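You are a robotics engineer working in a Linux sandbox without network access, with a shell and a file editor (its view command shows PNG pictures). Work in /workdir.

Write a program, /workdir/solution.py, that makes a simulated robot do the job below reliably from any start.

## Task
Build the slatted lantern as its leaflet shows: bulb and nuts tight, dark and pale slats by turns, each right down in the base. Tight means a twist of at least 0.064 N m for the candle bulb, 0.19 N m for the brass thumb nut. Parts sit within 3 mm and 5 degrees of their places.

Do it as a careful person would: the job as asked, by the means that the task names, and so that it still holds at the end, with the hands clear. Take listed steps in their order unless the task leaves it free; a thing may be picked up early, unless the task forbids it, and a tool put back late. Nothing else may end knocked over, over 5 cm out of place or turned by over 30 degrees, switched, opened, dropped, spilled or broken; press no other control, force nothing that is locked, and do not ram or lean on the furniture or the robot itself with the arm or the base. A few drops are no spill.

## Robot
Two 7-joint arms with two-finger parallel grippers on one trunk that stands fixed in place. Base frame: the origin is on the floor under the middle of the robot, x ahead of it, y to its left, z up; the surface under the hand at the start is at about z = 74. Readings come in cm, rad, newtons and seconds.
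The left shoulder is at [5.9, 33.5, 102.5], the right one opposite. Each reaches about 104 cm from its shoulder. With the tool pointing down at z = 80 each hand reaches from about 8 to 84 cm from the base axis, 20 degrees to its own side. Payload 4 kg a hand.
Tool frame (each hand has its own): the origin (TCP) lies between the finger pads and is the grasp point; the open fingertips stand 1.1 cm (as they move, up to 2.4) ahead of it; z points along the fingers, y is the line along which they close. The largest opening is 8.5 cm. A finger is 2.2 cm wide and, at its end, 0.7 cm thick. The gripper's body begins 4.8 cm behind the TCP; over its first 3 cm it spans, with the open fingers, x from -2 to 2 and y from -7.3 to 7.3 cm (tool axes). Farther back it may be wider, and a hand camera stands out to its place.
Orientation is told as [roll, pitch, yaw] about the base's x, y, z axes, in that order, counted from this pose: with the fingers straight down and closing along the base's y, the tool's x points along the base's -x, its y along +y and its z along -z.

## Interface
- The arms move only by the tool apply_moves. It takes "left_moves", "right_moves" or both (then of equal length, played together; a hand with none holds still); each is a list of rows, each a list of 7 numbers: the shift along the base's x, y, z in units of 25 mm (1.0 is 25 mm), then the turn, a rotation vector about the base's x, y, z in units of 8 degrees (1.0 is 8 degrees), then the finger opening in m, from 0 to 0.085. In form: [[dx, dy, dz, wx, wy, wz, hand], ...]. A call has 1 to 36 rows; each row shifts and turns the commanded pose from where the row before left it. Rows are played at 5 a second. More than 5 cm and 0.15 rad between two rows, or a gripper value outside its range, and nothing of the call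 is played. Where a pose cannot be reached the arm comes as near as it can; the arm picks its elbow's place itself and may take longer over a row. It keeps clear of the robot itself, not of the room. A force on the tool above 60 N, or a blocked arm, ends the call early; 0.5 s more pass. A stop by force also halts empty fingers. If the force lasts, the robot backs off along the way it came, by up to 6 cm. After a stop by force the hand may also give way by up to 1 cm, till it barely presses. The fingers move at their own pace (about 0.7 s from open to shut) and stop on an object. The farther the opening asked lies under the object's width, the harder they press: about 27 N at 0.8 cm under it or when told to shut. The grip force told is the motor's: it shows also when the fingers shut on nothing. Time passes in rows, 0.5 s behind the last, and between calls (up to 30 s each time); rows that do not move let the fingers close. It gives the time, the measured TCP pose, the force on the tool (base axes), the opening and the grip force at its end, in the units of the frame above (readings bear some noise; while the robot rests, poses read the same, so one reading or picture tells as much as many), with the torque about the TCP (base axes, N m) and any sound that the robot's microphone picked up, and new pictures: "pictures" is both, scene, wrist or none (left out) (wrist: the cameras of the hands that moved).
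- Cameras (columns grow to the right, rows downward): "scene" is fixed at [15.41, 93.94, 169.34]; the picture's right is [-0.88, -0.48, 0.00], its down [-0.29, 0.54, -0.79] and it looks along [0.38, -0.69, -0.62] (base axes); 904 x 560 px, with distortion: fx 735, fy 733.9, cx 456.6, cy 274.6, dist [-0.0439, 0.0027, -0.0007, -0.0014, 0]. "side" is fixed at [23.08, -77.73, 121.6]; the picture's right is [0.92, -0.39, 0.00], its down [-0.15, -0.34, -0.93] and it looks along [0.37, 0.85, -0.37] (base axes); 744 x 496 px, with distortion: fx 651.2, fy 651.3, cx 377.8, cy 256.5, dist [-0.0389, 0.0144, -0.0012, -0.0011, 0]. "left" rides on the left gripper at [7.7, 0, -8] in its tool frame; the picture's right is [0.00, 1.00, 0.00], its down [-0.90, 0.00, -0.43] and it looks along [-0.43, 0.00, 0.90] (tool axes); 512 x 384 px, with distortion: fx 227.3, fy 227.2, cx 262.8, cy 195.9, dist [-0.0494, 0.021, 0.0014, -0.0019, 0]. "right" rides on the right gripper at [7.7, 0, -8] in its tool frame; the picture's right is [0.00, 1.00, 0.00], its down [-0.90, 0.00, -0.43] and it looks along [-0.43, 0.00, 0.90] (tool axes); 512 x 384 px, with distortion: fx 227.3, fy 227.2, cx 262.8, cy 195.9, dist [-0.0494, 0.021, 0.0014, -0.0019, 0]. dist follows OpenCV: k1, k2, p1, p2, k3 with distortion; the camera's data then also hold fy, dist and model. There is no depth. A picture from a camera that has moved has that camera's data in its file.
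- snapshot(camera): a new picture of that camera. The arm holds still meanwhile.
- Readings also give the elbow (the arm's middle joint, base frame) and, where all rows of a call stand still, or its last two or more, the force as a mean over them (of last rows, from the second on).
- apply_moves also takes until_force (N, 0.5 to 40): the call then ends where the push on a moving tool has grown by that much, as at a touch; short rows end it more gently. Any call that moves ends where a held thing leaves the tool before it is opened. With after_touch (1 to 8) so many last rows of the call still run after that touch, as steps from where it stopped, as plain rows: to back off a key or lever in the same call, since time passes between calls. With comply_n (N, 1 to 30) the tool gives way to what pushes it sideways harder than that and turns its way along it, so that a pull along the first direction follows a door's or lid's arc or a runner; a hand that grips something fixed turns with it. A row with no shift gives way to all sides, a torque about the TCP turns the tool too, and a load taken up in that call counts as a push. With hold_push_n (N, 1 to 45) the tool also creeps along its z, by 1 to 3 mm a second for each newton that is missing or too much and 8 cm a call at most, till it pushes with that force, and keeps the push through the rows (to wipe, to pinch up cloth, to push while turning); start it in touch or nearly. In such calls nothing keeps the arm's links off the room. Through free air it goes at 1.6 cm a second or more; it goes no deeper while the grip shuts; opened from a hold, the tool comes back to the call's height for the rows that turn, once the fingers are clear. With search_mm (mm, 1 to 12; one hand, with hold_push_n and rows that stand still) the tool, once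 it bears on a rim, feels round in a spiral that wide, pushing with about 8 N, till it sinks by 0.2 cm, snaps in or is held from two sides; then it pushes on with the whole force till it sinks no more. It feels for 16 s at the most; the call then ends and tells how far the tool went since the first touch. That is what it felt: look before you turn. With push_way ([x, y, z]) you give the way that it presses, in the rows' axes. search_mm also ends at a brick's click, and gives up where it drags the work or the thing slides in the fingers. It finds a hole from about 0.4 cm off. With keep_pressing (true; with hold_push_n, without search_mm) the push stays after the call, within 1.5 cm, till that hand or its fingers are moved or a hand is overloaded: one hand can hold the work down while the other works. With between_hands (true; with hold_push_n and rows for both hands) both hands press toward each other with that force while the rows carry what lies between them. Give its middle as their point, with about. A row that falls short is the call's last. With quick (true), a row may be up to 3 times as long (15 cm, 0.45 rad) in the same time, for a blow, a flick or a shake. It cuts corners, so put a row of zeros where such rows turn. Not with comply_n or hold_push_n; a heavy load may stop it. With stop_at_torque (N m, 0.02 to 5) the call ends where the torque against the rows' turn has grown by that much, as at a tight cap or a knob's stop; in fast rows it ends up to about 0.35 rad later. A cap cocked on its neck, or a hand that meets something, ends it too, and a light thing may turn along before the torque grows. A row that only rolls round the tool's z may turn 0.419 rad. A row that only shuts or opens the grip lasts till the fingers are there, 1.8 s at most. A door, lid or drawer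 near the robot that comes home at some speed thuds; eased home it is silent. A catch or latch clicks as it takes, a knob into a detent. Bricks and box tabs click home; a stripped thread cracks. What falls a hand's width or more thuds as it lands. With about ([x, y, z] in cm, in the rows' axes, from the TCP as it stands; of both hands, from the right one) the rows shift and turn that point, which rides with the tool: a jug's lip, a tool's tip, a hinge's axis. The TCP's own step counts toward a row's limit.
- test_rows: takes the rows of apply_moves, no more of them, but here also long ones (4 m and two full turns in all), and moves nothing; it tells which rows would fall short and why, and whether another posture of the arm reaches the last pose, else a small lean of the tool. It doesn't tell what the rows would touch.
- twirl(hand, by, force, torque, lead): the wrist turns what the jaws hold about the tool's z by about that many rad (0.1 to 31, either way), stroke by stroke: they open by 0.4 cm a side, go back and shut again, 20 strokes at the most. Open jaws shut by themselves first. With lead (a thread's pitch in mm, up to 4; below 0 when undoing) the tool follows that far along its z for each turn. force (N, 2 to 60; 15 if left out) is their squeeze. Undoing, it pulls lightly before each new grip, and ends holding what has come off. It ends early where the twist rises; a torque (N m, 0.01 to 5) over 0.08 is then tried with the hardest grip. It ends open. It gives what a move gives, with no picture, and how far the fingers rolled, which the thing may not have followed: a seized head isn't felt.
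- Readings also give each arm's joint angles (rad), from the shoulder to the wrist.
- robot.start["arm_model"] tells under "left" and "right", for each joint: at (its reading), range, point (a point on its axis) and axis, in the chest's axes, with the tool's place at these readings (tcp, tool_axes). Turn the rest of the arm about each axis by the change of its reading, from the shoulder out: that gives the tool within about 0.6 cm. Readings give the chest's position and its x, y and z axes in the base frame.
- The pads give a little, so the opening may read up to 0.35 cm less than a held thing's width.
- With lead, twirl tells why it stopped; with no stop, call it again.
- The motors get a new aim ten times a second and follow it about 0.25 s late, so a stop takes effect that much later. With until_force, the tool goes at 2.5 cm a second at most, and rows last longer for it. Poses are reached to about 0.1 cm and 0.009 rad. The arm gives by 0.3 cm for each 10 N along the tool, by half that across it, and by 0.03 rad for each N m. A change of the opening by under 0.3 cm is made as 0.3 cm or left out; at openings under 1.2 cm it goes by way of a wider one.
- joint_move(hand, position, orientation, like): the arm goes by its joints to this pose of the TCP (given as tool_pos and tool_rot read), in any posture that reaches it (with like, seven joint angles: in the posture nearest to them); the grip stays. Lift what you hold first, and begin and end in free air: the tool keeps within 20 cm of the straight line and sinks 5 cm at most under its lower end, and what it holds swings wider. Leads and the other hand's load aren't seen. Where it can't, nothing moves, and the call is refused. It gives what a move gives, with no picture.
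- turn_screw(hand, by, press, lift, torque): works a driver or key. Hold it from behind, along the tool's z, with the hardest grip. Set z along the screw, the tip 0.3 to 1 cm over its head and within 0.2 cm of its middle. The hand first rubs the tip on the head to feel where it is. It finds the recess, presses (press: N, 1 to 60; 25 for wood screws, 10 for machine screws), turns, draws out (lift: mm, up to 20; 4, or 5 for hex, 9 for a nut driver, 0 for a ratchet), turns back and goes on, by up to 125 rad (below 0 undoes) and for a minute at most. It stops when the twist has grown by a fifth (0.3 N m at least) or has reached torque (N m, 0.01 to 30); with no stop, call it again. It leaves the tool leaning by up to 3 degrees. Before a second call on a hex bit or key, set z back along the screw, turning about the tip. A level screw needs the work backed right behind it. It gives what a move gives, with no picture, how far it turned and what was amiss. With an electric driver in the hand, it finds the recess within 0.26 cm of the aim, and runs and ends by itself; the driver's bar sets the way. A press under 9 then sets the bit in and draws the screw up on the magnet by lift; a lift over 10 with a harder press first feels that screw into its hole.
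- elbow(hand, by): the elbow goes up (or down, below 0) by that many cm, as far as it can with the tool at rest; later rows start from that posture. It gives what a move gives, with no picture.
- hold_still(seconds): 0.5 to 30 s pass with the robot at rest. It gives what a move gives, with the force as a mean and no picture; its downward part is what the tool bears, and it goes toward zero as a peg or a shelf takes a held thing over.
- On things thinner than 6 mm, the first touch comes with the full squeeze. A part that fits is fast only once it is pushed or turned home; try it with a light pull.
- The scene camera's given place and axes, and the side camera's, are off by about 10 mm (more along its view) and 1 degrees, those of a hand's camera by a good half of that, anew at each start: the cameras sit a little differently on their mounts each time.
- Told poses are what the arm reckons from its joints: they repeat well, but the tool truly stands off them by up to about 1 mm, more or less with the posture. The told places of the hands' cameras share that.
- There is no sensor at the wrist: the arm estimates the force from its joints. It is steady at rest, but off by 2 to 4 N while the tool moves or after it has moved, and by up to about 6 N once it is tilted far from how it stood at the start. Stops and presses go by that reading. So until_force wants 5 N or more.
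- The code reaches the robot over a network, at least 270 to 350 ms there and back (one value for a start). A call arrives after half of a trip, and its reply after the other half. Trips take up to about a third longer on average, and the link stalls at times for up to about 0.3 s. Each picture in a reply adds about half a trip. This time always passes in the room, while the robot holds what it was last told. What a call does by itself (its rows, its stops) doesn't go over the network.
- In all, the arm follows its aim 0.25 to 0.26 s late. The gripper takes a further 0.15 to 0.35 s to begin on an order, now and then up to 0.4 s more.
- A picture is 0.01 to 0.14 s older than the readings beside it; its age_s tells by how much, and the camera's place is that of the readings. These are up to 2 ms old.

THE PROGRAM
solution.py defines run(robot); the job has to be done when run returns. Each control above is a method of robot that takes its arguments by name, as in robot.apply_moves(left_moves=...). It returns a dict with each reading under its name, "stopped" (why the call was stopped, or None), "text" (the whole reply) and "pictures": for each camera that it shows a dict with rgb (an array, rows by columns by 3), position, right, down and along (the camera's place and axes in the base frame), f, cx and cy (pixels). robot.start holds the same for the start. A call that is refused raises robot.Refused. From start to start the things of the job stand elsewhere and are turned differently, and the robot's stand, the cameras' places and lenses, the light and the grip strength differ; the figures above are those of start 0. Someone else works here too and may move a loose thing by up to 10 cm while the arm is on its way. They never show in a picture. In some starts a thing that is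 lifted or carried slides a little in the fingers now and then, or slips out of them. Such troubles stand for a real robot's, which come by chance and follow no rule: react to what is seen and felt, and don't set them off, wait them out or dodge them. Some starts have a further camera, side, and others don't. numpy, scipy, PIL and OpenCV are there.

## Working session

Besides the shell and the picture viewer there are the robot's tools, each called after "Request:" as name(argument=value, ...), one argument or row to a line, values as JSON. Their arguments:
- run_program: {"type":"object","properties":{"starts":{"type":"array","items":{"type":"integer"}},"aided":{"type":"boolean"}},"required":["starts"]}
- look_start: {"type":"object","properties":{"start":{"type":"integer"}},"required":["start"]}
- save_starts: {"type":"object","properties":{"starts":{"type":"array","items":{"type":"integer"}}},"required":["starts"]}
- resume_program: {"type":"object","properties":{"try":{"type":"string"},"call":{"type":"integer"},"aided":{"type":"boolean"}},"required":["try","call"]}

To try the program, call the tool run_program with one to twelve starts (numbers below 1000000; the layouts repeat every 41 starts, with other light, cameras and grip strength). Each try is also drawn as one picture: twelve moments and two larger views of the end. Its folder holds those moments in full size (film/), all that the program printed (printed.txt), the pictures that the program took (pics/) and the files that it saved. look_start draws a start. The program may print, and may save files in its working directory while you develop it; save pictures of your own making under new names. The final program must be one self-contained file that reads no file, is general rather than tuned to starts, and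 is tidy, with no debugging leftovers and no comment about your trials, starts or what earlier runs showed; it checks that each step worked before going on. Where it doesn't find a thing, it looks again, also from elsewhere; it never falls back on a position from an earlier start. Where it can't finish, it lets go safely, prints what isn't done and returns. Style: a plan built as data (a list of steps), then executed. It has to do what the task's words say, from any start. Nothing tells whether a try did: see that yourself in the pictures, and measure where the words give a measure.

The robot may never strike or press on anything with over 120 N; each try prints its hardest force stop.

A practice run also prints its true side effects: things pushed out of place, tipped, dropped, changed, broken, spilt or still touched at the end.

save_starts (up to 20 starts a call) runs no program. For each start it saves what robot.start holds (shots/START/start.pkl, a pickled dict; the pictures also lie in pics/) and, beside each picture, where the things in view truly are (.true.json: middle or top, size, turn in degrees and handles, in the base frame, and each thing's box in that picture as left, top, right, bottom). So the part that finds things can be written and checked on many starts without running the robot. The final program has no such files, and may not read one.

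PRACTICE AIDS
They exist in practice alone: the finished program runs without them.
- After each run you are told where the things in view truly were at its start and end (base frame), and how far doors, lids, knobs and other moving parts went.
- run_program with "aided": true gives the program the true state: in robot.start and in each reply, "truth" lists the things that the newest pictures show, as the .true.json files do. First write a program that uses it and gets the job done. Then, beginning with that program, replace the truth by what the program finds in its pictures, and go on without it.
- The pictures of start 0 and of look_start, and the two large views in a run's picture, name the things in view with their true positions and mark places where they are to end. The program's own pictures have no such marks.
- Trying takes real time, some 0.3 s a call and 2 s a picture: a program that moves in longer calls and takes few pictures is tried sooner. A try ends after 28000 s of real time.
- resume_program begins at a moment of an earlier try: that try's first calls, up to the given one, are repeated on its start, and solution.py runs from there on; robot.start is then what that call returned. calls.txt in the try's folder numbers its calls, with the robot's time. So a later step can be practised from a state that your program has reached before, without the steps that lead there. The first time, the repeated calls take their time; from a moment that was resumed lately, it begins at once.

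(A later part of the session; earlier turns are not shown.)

```bash
cd /workdir/dev; cat src/c_kit.py src/d_plan.py
```

```text
# ----------------------------------------------------------------------------------------------
# The kit. A part's frame has its origin in the middle of its foot and z along its axis; the
# lantern's frame has its origin in the middle of the base's top face.
# ----------------------------------------------------------------------------------------------

PITCH = 5.8                                 # rods and slots stand this far from the middle
BASE_HEIGHT, SOCKET_TOP, ROD_TIP = 2.4, 3.0, 14.8
FRAME_FOOT, FRAME_TOP = 13.0, 14.0
MAT_THICKNESS = 1.0
QUARTERS = [turn(k * math.pi / 2 * Z) for k in range(4)]
CORNERS = [(q @ (PITCH, PITCH, 0))[:2] for q in QUARTERS]


# Colours against the mat's: the range of log lightness, of log red over blue and of log green over both.
MAT = ((-0.7, 0.3), (-0.12, 0.06), (-0.03, 0.03))
WOOD = ((-0.45, 0.45), (0.24, 0.46), (-0.022, 0.024))
BRASS = ((-0.9, 0.6), (0.25, 1.2), (0.06, 0.4))
BLACK = ((-1.4, -0.45), (-0.02, 0.17), (-0.07, 0.03))
WHITE = ((-0.7, 0.45), (0.08, 0.23), (-0.03, 0.012))
CREAM = ((-0.2, 0.55), (0.07, 0.34), (0.004, 0.055))
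DARK = ((-0.95, -0.22), (0.22, 0.5), (-0.1, -0.015))
PALE = ((-0.6, 0.3), (0.25, 0.48), (0.008, 0.06))


@dataclass(eq=False)
class Kind:
    name: str
    height: float
    solids: list
    colour: tuple
    holes: list = ()                        # their mouths, which look darker than the face round them
    spins: int = 24                         # turns about its axis that leave it the same
    tilts: tuple = (0,)                     # at which it may come to rest, in degrees
    raised: float = 0.4                     # how far above the mat it may be kept
    stand: list = ()                        # what it is kept on
    holds: list = ()                        # height of a grip, how far the fingertips pass it, and width
    leans: tuple = (0, 5, 10, 15, 20, 30, 45, -10, -20, -30, -45)
    side_holds: list = ()                   # for a part that does not stand as it should; the best first
    reversible: bool = False                # whether its ends are alike

    @lru_cache(None)
    def skin(self):
        return np.vstack([solid.skin(0.8) for solid in self.solids])

    @lru_cache(None)
    def core(self):
        """Points that show its colour from all sides."""
        bulk = max(solid.half.prod() for solid in self.solids)
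        inner = [Solid(solid.form, solid.place, np.maximum(solid.half - 0.6, 0.01)).skin(1.3)
                 for solid in self.solids if solid.half.prod() > 0.25 * bulk]
        return np.unique(np.round(np.vstack(inner) * 2) / 2, axis=0)


def mouths(radius, *heights):
    return [rod(radius, z, z) for z in heights]


def slot_mouth(x, y, z):
    return box((x - 0.38, x + 0.38), (y - 1.33, y + 1.33), (z, z))


def slot_mouths(z):
    return [slot_mouth(PITCH, y, z).at(pose(axes=q)) for q in QUARTERS for y in (-1.9, 1.9)]


SLAT_SHAPE = dict(height=17.7, solids=[box((-1.2, 1.2), (-0.25, 0.25), (0, 15.5)), box((-1.6, 1.6), (-0.25, 0.25), (15.5, 17.7))],
                  spins=2, tilts=(0, 90), holds=[(17.3, 0.9, 0.5), (17.5, 0.3, 0.5)], leans=(15, 25, 35, 45, 55, 59, 63, 67),
                  side_holds=[(h, 0.9, w) for h in (9.5, 11.5, 7.5, 5.5, 13.5, 3.5, 1.5) for w in (0.5, 2.4)] + [(16.6, 0.9, 3.2), (16.6, 0.9, 0.5)])
COLLAR = Kind("brass collar", 1.4, [rod(2.83, 0, 1.38, bore=2.62)], BRASS, mouths(1.35, 0.22), tilts=(0, 20, 180),
              holds=[(0.9, 0.75, 5.66)], side_holds=[(0.7, 1.0, 5.66), (0.7, 0.2, 5.66)])
BULB = Kind("candle bulb", 8.6, [rod(0.62, 0.1, 2.2), rod(1.72, 1.4, 8.6, form="egg")], CREAM, tilts=(0, 45, 82, 98),
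            holds=[(5.3, 1.1, 3.45)], leans=(0,),
            side_holds=[(5.0, 1.1, 3.45), (0.6, 0.5, 1.35), (5.0, 0.5, 3.45), (4.2, 0.5, 3.45), (5.8, 0.5, 3.45), (0.2, 0.4, 1.35),
                        (6.8, 0.5, 3.35), (3.2, 0.5, 3.35), (-0.3, 0.4, 1.35)])
SHADE = Kind("opal shade", 11.0, [rod(2.5, 0, 11)], WHITE, mouths(2.22, 0, 11), tilts=(0, 90), reversible=True,
             holds=[(9.8, 1.2, 5.0)], side_holds=[(h, 1.1, 5.0) for h in (4.5, 3, 1.3)])
SLEEVE = Kind("corner sleeve", 13.0, [rod(0.79, 0, 13)], BLACK, mouths(0.38, 0, 13), tilts=(0, 90), reversible=True, stand=[rod(0.4, 0, 3.5)],
              holds=[(11.8, 1.2, 1.55)], leans=(0, 10, 20, 30, 40, 50), side_holds=[(h, 1.0, 1.55) for h in (6.5, 5, 3.5, 2, 0.7)])
FRAME = Kind("top frame", 1.0, [box((4, 7.5), (-7.5, 4), (0, 1)).at(pose(axes=q)) for q in QUARTERS], WOOD,
             slot_mouths(1) + [rod(0.38, 1, 1, x, y) for x, y in CORNERS], spins=4, raised=1.5,
             stand=[box((4.8, 6.8), (-8.8, 8.8), (-1.2, 0)).at(pose(axes=q)) for q in QUARTERS],
             holds=[(0.5, 1.0, 3.5), (0.6, 0.4, 3.5)], leans=(0, 10, 20, 30, -10, -20, -30), side_holds=[(0.5, 1.0, 3.5)])
NUT = Kind("thumb nut", 1.6, [rod(0.58, 0, 0.5), rod(1.18, 0.5, 1.6)], BRASS, mouths(0.32, 0, 1.6), tilts=(0, 38, 90, 140, 180),
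           holds=[(1.05, 0.7, 2.4)], side_holds=[(1.05, 0.7, 2.4), (1.05, 0.2, 2.4)])
DARK_SLAT = Kind("dark slat", colour=DARK, **SLAT_SHAPE)
PALE_SLAT = Kind("pale slat", colour=PALE, **SLAT_SHAPE)
SLATS = (DARK_SLAT, PALE_SLAT)
KIT = {FRAME: 1, SLEEVE: 4, DARK_SLAT: 4, PALE_SLAT: 4, SHADE: 1, COLLAR: 1, BULB: 1, NUT: 4}
BASE = Kind("base", 0.0, [box((-7.5, 7.5), (-7.5, 7.5), (-BASE_HEIGHT, 0)), rod(1.2, 0, SOCKET_TOP)]
            + [rod(0.3, 0, ROD_TIP, x, y) for x, y in CORNERS], WOOD, slot_mouths(0) + mouths(0.73, SOCKET_TOP), spins=4)
RACK = Kind("slat rack", 3.25, [box((-10, 10), (-2.2, 2.2), (0, 3.25))], WOOD, spins=2)
RACK_SLOTS = [pose((x, 0, 0.4), QUARTERS[1]) for x in (-7.5, -2.5, 2.5, 7.5)]
HOLDER = Kind("bulb holder", 2.2, [box((-2, 2), (-2, 2), (0, 2.2))], WOOD, mouths(0.7, 2.2), spins=4)
FINGERS = Kind("open fingers", 0.0, [solid for s in (-1, 1) for solid in (
    box((-1.08, 0.85), (s * 4.25, s * 4.4), (-2.7, 1.0)), box((0, 1.08), (s * 4.415, s * 4.91), (-2.7, 0.7)))], WOOD)
CLEATS = [box((7.5, 8.7), (-4.2, 4.2), (-BASE_HEIGHT, -1.2)).at(pose(axes=q)) for q in QUARTERS]


@dataclass(eq=False)
class Part:
    kind: Kind
    place: np.ndarray
    merit: float = 1.0                      # how well the pictures agreed with it
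    seat: np.ndarray = None                 # where it belongs, once it is there for good

    def solids(self):
        return [solid.at(self.place) for solid in self.kind.solids]

    def middle(self):
        return carry(self.place, (0, 0, self.kind.height / 2))


@dataclass
class Hold:
    """A part in a hand, with its pose in the tool's frame."""
    part: Part
    offset: np.ndarray
    width: float
    interim: bool = False                   # whether the other hand is to take it over


@dataclass
class Bench:
    """All that is known about the things on the table."""
    floor: float = 75.0                     # the mat's top; the table is at about 74
    lantern: np.ndarray = None
    mat: Solid = None
    area: tuple = None                      # where loose parts are looked for
    surroundings: list = field(default_factory=list)
    fixtures: list = field(default_factory=list)
    parts: list = field(default_factory=list)

    def things(self, *without):
        """The solids that stand on the mat."""
        cleats = [] if self.lantern is None else [solid.at(self.lantern) for solid in CLEATS]
        return cleats + [solid for part in self.fixtures + self.parts if part not in without for solid in part.solids()]

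    def solids(self, *without):
        return [self.mat, *self.surroundings, *self.things(*without)]

    def all(self, kind):
        return [part for part in self.fixtures + self.parts if part.kind is kind]

    def fitted(self, *kinds):
        return [part for part in self.parts if part.kind in kinds and part.seat is not None]

    def loose(self, *kinds):
        return [part for part in self.parts if part.kind in kinds and part.seat is None]

    def surrounds(self, part):
        """Whether a part is on or in the lantern."""
        return np.abs(carry(inverse(self.lantern), part.middle())[:2]).max() < 7.5

    def ceiling(self):
        """The height above which the way is free."""
        return self.floor + 20.0


# ----------------------------------------------------------------------------------------------
# Choosing grips and ways
# ----------------------------------------------------------------------------------------------

RELEASE_PLAY = 0.9                          # how much wider the fingers open to let a part go
MEETING, APPROACH = (50.0, 0.0, 106.0), 7.0  # where the hands pass a part on, and their straight way to it
ALL_WAYS = (X, Y, Z, -X, -Y, -Z)


def grip_pose(kind, hold, lean, flush=(-Z,)):
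    """The tool's pose in a part's frame; toward some ways the fingertips stay clear of what the part rests on."""
    height, depth, width = hold
    axes = facing(math.pi / 2 * (kind in SLATS and width > 1), lean)
    tip = height * Z + depth * axes[:, 2]
    for way in flush:
        if way @ axes[:, 2] > 0.55:
            tip -= way * max(tip @ way + 1.1 * abs(way @ axes[:, 0]) + 0.15 - (kind.skin() @ way).max(), 0)
    return pose(tip - fingertip(width) * axes[:, 2], axes)


@lru_cache(None)
def grips(kind, leans=None):
    """The ways to hold a kind of part: a cost, the tool's pose in the part's frame and the width.

    These are the usual grips, or else the side holds at some leans in degrees."""
    if leans is None:
        ways = [(0.6 * rank + 0.5 * abs(lean * DEG) + 0.6 * (lean < 0), hold, lean, () if kind.stand else (-Z,))
                for (rank, hold), lean in product(enumerate(kind.holds), kind.leans)]
    else:
        ways = [(0.1 * rank + 0.3 * bool(flush), hold, lean, flush)
                for (rank, hold), lean, flush in product(enumerate(kind.side_holds), leans, ((), ALL_WAYS))]
    found = {}
    for (cost, hold, lean, flush), side in product(ways, (-5.75, 5.75) if kind is FRAME else (0,)):
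        grip = shifted(grip_pose(kind, hold, lean * DEG, flush), side * Y)
        if leans is None or room_along([grip], hold[2], kind.solids, cap=0.1) > -0.2:
            found.setdefault(grip.round(3).tobytes(), (cost, grip, hold[2]))
    return list(found.values())


def makeshift_grips(kind):
    return grips(kind, tuple(range(-165, 181, 15)))


def end_for_end(kind, place):
    return place @ pose(kind.height * Z, DOWN)


def spins(kind, place):
    """The poses in which a part is the same as at a place; one of them has its y axis level."""
    if kind.spins > 4:
        axis = place[:3, 2]
        side = unit(np.cross(Z, axis)) if abs(axis[2]) < math.cos(3 * DEG) else unit(np.cross(axis, X))
        place = pose(place[:3, 3], np.column_stack([np.cross(side, axis), side, axis]))
    return [end @ pose(axes=turn(2 * math.pi * k / kind.spins * Z))
            for end in [place, end_for_end(kind, place)][:1 + kind.reversible] for k in range(kind.spins)]


def twin(kind, place, like):
    """Of the poses in which a part is the same as at a place, the one that is turned most like another."""
    if kind.reversible and place[:3, 2] @ like[:3, 2] < 0:
        place = end_for_end(kind, place)
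    if kind.spins > 4:
        return pose(place[:3, 3], turn_between(like[:3, 2], place[:3, 2]) @ like[:3, :3])
    return min(spins(kind, place), key=lambda p: gap_between(p, like)[1])


def room_along(path, opening, solids, held=None, cap=1.5):
    """The least room that the hand, and what it holds, has along a path."""
    points, margins = hand_skin(round(opening, 1))
    if held is not None:
        load = carry(held.offset, held.part.kind.skin())
        points, margins = np.vstack([points, load]), np.concatenate([margins, np.full(len(load), 0.1)])
    least = cap
    for first in range(0, len(path), 4):
        least = min(least, clearance(np.array([carry(p, points) for p in path[first:first + 4]]), margins, solids, cap))
        if least < -0.5:
            break
    return least


def room_between(arm, tools, other, other_tool):
    """The least room between one arm at some poses and the other at one."""
    points = np.vstack([carry(other_tool, hand_skin(WIDEST)[0][::2]), other.forearm(other_tool).skin(4)])
    return clearance(points, 0.5, [solid for tool in tools for solid in arm.solids(tool)], 4)


def rise_needed(tool, ceiling, held=None):
    lowest = carry(tool, hand_skin(WIDEST / 2)[0])[:, 2].min()
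    if held is not None:
        lowest = min(lowest, carry(tool @ held.offset, held.part.kind.skin())[:, 2].min())
    return max(ceiling - lowest, 0.0)


def column(arm, foot, straight, rise, step=2.0):
    """Poses from a pose upward: upright as far as straight, then leaning as the reach demands."""
    rise = max(rise, straight)
    heights = np.unique(np.concatenate([np.linspace(0, straight, math.ceil(straight / step) + 1),
                                        np.linspace(straight, rise, math.ceil((rise - straight) / step) + 1)]))
    return [shifted(foot, h * Z) if h <= straight else arm.within_reach(shifted(foot, h * Z)) for h in heights]


def column_cost(arm, bench, foot, straight, opening, held, bound, leeway):
    """What it costs to come down onto a pose and to leave it again; infinite where it cannot be done."""
    if foot[2, 2] > -0.3:
        return math.inf
    strain = max(arm.strain(foot), arm.strain(shifted(foot, straight * Z)))
    cost = 1.5 * strain ** 2 + 0.1 * abs(arm.wrist_joints(foot)[1] - 2.0) + 0.08 * max(-arm.sign * foot[1, 3] - 5, 0)
    if strain > 1 + leeway or cost >= bound:
        return math.inf
    solids = bench.solids(held.part)
    if room_along([foot], opening, solids, cap=0.1) < -leeway:
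        return math.inf
    underside = carry(foot @ held.offset, held.part.kind.skin())[:, 2].min()
    tall = [solid for solid in solids if solid.extent()[1][2] > underside + 0.4]
    path = column(arm, foot, straight, rise_needed(foot, bench.ceiling(), held))
    cost += 0.3 * max(arm.strain(p) for p in path[::3]) ** 2 + gap_between(path[0], path[-1])[1]
    free = [p for p in path if p[2, 3] - foot[2, 3] > straight + 0.01]
    room = min(room_along(path, opening, tall), room_along(free, opening, tall, held) + 0.5 * held.interim)
    return math.inf if room < -leeway else cost + 0.6 * (1.5 - room) ** 2


def best_column(arm, bench, held, place, straight, opening, bound=math.inf, leeway=0.0):
    """The cost and the tool's pose of the cheapest way to have a held part at a place; no pose where there is none."""
    best = bound, None
    tools = [p @ inverse(held.offset) for p in spins(held.part.kind, place)]
    for tool in sorted((tool for tool in tools if tool[2, 2] < -0.3), key=arm.strain):
        cost = column_cost(arm, bench, tool, straight, opening, held, best[0], leeway)
        if cost < best[0]:
            best = cost, tool
    return best


@dataclass
class Transfer:
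    """How a part gets from where it lies to a place."""
    arm: Arm
    held: Hold
    pick: np.ndarray
    opening: float
    cost: float


def draw_out(bench, part):
    """How far a part is lifted straight up from where it rests."""
    if tilt(part.place) > 15 * DEG:
        return 0.8
    if bench.surrounds(part):
        return max(bench.lantern[2, 3] + ROD_TIP + 0.3 - part.place[2, 3], 0.8)
    return 3.6 if part.kind in (SLEEVE, *SLATS) else 2.2 if part.kind in (BULB, FRAME) else 0.8


def openings(width):
    """How wide the fingers may open to go round a part, and what that costs."""
    return (min(width + 1.8, WIDEST), 0.0), (width + 0.7, 0.5)


def best_transfer(arms, bench, parts, place, straight, choice):
    """The cheapest way to take one of the parts to a place with one of some grips, or None."""
    best, kind = None, parts[0].kind
    for arm, (cost, grip, width) in product(arms, choice):
        bound = best.cost if best else math.inf
        holds = [Hold(part, inverse(grip), width) for part in parts]
        if not any((p @ grip)[2, 2] < -0.3 for part in parts for p in spins(kind, part.place)):
            continue
        more, put = best_column(arm, bench, holds[0], place, straight, width + RELEASE_PLAY, bound - cost)
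        for held, (opening, extra) in product(holds, openings(width)) if put is not None else ():
            spent = cost + more + extra
            last, pick = best_column(arm, bench, held, held.part.place, draw_out(bench, held.part), opening, bound - spent)
            if pick is not None:
                bound = spent + last
                best = Transfer(arm, held, pick, opening, bound)
    return best


def placing_grips(arm, bench, part, place, straight):
    """The usual grips with which an arm can put a part at a place, with what that costs."""
    found = [(cost, grip, width, *best_column(arm, bench, Hold(part, inverse(grip), width), place, straight, width + RELEASE_PLAY))
             for cost, grip, width in grips(part.kind)]
    return [(cost + more, grip, width) for cost, grip, width, more, tool in found if tool is not None]


def best_pick(handicaps, bench, part, bound=math.inf):
    """The cheapest way for one of some arms to get hold of a part anyhow, or None."""
    best, options = None, []
    for place, (cost, grip, width) in product(spins(part.kind, part.place), makeshift_grips(part.kind)):
        tool = place @ grip
        if tool[2, 2] < -0.45:
            cost += 0.8 * math.acos(min(-tool[2, 2], 1)) + 1.5 * abs(tool[2, 1])
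            options += [(cost + handicap + extra, arm, tool, Hold(part, inverse(grip), width, True), opening)
                        for (arm, handicap), (opening, extra) in product(handicaps.items(), openings(width))]
    for least, arm, tool, held, opening in sorted(options, key=lambda option: option[0]):
        if least >= bound:
            break
        cost = least + column_cost(arm, bench, tool, draw_out(bench, part), opening, held, bound - least, 0.0)
        if cost < bound:
            best, bound = Transfer(arm, held, tool, opening, cost), cost
    return best


def best_handover(giver, taker, bench, choice):
    """The poses of both hands at which the taker gets one of some grips on the giver's part, and its hold; or None."""
    held, part, fits = giver.held, giver.held.part, []
    hand = [solid for solid, _ in hand_solids(round(held.width + RELEASE_PLAY, 1))]
    for (cost, grip, width), place in product(choice, spins(part.kind, held.offset)):
        tool = place @ grip
        apart = [tool] + [p for d in (2, 4, APPROACH) for p in (tool @ pose(-d * Z), shifted(tool, d * Z))]
        room = room_along(apart, width + RELEASE_PLAY, hand)
        if room > 0.15:
            fits.append((cost + (1.5 - room) ** 2, tool, Hold(part, inverse(grip), width)))
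    middle = carry(held.offset, part.kind.height / 2 * Z)
    poses = [pose(MEETING, facing(-giver.sign * yaw * DEG, lean * DEG) @ turn(roll * DEG * Z)) @ pose(-middle)
             for yaw, lean, roll in product(range(30, 121, 30), (30, 50, 70, 90), range(0, 360, 30))]
    poses = [(strain, p) for strain, p in ((giver.strain(p), p) for p in poses) if strain < 0.8]
    options = []
    for (cost, tool, hold), (strain, given) in product(sorted(fits, key=lambda fit: fit[0])[:16], poses):
        taken = given @ tool
        strain = max(strain, taker.strain(taken)) if taken[2, 2] < 0.05 else math.inf
        if strain < 0.8:
            options.append((cost + 2 * strain + (1 + taken[2, 2]) ** 2 + (1 + given[2, 2]) ** 2, given, taken, hold))
    for _, given, taken, hold in sorted(options, key=lambda option: option[0]):
        ends = [(giver, given), (taker, taken), (giver, given @ pose(-APPROACH * Z)), (taker, taken @ pose(-APPROACH * Z))]
        forearms = clearance(giver.forearm(given).skin(3), 0, taker.solids(taken), 4), clearance(taker.forearm(taken).skin(3), 0, giver.solids(given), 4)
        if min(forearms) > 3 and all(arm.strain(tool) < 0.9 and room_along([tool], WIDEST, bench.solids(part)) > 1 for arm, tool in ends):
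            return given, taken, hold
    return None


def best_stroke(arms, bench, nut):
    """The arm, and its poses from the first to the last, that turn a nut clockwise the farthest in one grip."""
    best = None, []
    solids, width = bench.solids(nut), NUT.holds[0][2]
    for lean, arm in product((0, 10, 15, 20, 25, 30, -15, -20, -25, -30), arms):
        grip = grip_pose(NUT, NUT.holds[0], lean * DEG)
        tools = [pose(nut.place[:3, 3], turn(-15 * k * DEG * Z)) @ grip for k in range(24)]
        rolls = [arm.wrist_joints(tool)[1] for tool in tools]
        easy = [arm.strain(tool) < 0.95 and roll < 3.0 for tool, roll in zip(tools, rolls)]
        if sum(easy) > len(best[1]):
            free = [ok and room_along([tool], width + RELEASE_PLAY, solids, cap=0.1) >= 0 for ok, tool in zip(easy, tools)]
            for first in range(24):
                run = list(takewhile(lambda k: free[k] and (k == first or abs(rolls[k] - rolls[k - 1]) < 1),
                                     ((first + n) % 24 for n in range(24))))
                steps = (len(run) - 1) // 3 * 3
                if steps + 1 > max(len(best[1]), 1):
                    best = arm, [tools[k] for k in run[(len(run) - steps - 1) // 2:][:steps + 1]]
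    return best


def openness(bench, points, *without):
    """How free some points on the mat are from its edges and from things, tall ones above all."""
    rooms = [solid.distance(points) - 0.1 * (solid.extent()[1][2] - bench.floor) for solid in bench.things(*without)]
    return np.min(rooms + [(bench.mat.half - np.abs(carry(inverse(bench.mat.place), points)))[:, :2].min(1) - 1], 0)


def best_poke(arms, bench, part, way, distance):
    """The arm, its opening and the path on which one of its fingers pushes a part along a way; or None."""
    best, solids, middle = (0.0, None), bench.solids(part), part.middle()
    skin = carry(part.place, part.kind.skin()) - middle
    rear = middle + way * min(skin[np.abs(skin @ np.cross(Z, way)) < 1.1] @ way)
    for arm, opening, yaw, lean, side, height in product(arms, (6.2, WIDEST), range(0, 360, 30), (0, 15), (-1, 1), (-0.5, 0.4)):
        axes = facing(yaw * DEG, lean * DEG)
        tip = np.array([*(rear - 1.9 * way)[:2], max(middle[2] + height, bench.floor + 0.3)])
        start = pose(tip + axes @ (0, side * (opening / 2 + 0.35), -fingertip(opening)), axes)
        end = shifted(start, (distance + 1.0) * way)
        if max(arm.strain(start), arm.strain(end)) < 0.9 and room_along([start], opening, solids + part.solids(), cap=0.1) > 0.05:
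            rises = [p for foot in (start, end) for p in column(arm, foot, 1.0, rise_needed(foot, bench.ceiling()))]
            worth = room_along(line(start, end, 1.0) + rises, opening, solids) / (2 + height + max(-arm.sign * start[1, 3], 0) / 5)
            if worth > best[0]:
                best = worth, (arm, opening, [start] + line(start, end, 0.3))
    return best[1]


def best_shove(arms, bench, part):
    """The push that best gets a part to where it is easily taken, or None."""
    options, skin = [], carry(part.place, part.kind.skin())
    for angle in range(0, 360, 15):
        way, snug = turn(angle * DEG * Z) @ X, 0.1
        for distance in range(1, 12):
            snug = min(snug, clearance(skin + distance * way, 0, bench.things(part), 0.1))
            room = openness(bench, part.middle() + distance * way[None], part)[0]
            if snug > -0.25 and distance > 1 and room > 0:
                options.append((0.15 * distance - 2 * snug - 0.5 * min(room, 2), angle, way, distance))
    hopeless, place = set(), part.place
    for _, angle, way, distance in sorted(options, key=lambda option: option[0]):
        if angle not in hopeless:
            part.place = shifted(place, distance * way)
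            easy = best_pick(dict.fromkeys(arms, 0), bench, part, 2.0)
            part.place = place
            poke = easy and best_poke(arms, bench, part, way, distance)
            if poke:
                return poke
            hopeless |= {angle} if easy else set()
    return None


def route(arm, goal, bench, other):
    """A path from where the arm stands to a pose that keeps clear of the things and of the other arm, or None."""
    start, best, opening = arm.tool, (0.0, None), max(arm.grip, arm.opening)
    solids = bench.solids(arm.held and arm.held.part)

    def raised(p, extra):
        return arm.within_reach(shifted(p, rise_needed(p, bench.ceiling() + extra, arm.held) * Z))

    def drawn_in(p):
        return arm.within_reach(shifted(p, (arm.shoulder + (42, 0, 0) - p[:3, 3]) * (1, 0.5, 0)))

    def room(path):
        apart = room_between(arm, path[::3], other, other.tool)
        return min(room_along(path, opening, solids, arm.held), room_along(path, opening, other.solids(), arm.held, 3) / 2, apart / 2)

    high, back = (raised(start, 3), raised(goal, 3)), arm.within_reach(start @ pose(-7 * Z))
    aside = [arm.within_reach(shifted(p, 12 * arm.sign * Y)) for p in high]
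    enough = min(1.2, room([start]), room([goal])) - 0.05
    for stops in ([], [raised(start, 0), raised(goal, 0)], high, [aside[0], aside[1], high[1]], [aside[0], aside[1]],
                  [high[0], drawn_in(high[0]), drawn_in(high[1]), high[1]], [raised(start, 9), raised(goal, 9)],
                  [back, drawn_in(high[0]), drawn_in(high[1]), high[1]], [drawn_in(start), drawn_in(high[0]), drawn_in(high[1]), high[1]]):
        stops = [start, *(stop for stop in stops if max(gap_between(stop, start)) > 1e-4), goal]
        legs = [arm.sweep(a, b) for a, b in zip(stops, stops[1:]) if max(gap_between(a, b)) > 1e-4]
        if any(leg is None for leg in legs):
            continue
        path = [p for leg in legs for p in leg] or [goal]
        if min(arm.stretch(p) for p in path) < NEAR_REACH - 1:
            continue
        least = room([p for a, b in zip([start] + path, path) for p in line(a, b, 1.6, 0.1)])
        if least >= enough:
            return path
        if least > best[0]:
            best = least, path
    return best[1]


def best_lookout(arm, bench, worker, tools, held):
    """The pose from which the idle hand best sees a part that the other holds at some poses."""
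    kind, solids = held.part.kind, bench.solids(held.part)
    places = [tool @ held.offset for tool in (tools[0], tools[-1])]
    target = np.mean([carry(place, (0, 0, 0.3 * kind.height)) for place in places], 0)
    scenes = [(carry(place, kind.core()), worker.solids(tool, held.width) + bench.things(held.part))
              for place, tool in zip(places, (tools[0], tools[-1]))]

    def worth(tool):
        eye, along = (tool @ CAMERA_MOUNT)[:3, [3, 2]].T
        sight = unit(target - eye)
        if arm.strain(tool) > 0.9 or angle_between(sight, along) > 22 * DEG or length(target - eye) > 34:
            return 0.0
        shares = [1 - np.any([solid.blocks(eye, points, -0.1) for solid in screens], 0).mean() for points, screens in scenes]
        return (0.1 + 0.3 * shares[0] + 0.6 * shares[1]) * (0.4 + min(abs(sight @ tools[0][:3, 1]), 0.7)) * (2 - length(target - eye) / 60)

    options = [(1.25 * worth(arm.tool), arm.tool)]
    for yaw, lean, distance in product(range(0, 360, 15), (20, 35), (24, 30)):
        camera = pose(axes=facing(yaw * DEG, lean * DEG)) @ CAMERA_MOUNT
        tool = pose(target - distance * camera[:3, 2], camera[:3, :3]) @ inverse(CAMERA_MOUNT)
        options.append((worth(tool) * (1 - 0.15 * arm.strain(tool) - 0.02 * abs(arm.wrist_joints(tool)[1] - arm.joints[6])), tool))
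    for value, tool in sorted(options, key=lambda option: -option[0]):
        if value > 0 and room_along([tool], WIDEST, solids) > 1.2 and room_between(worker, tools[::3] + tools[-1:], arm, tool) > 2.5:
            return tool
    return None
```

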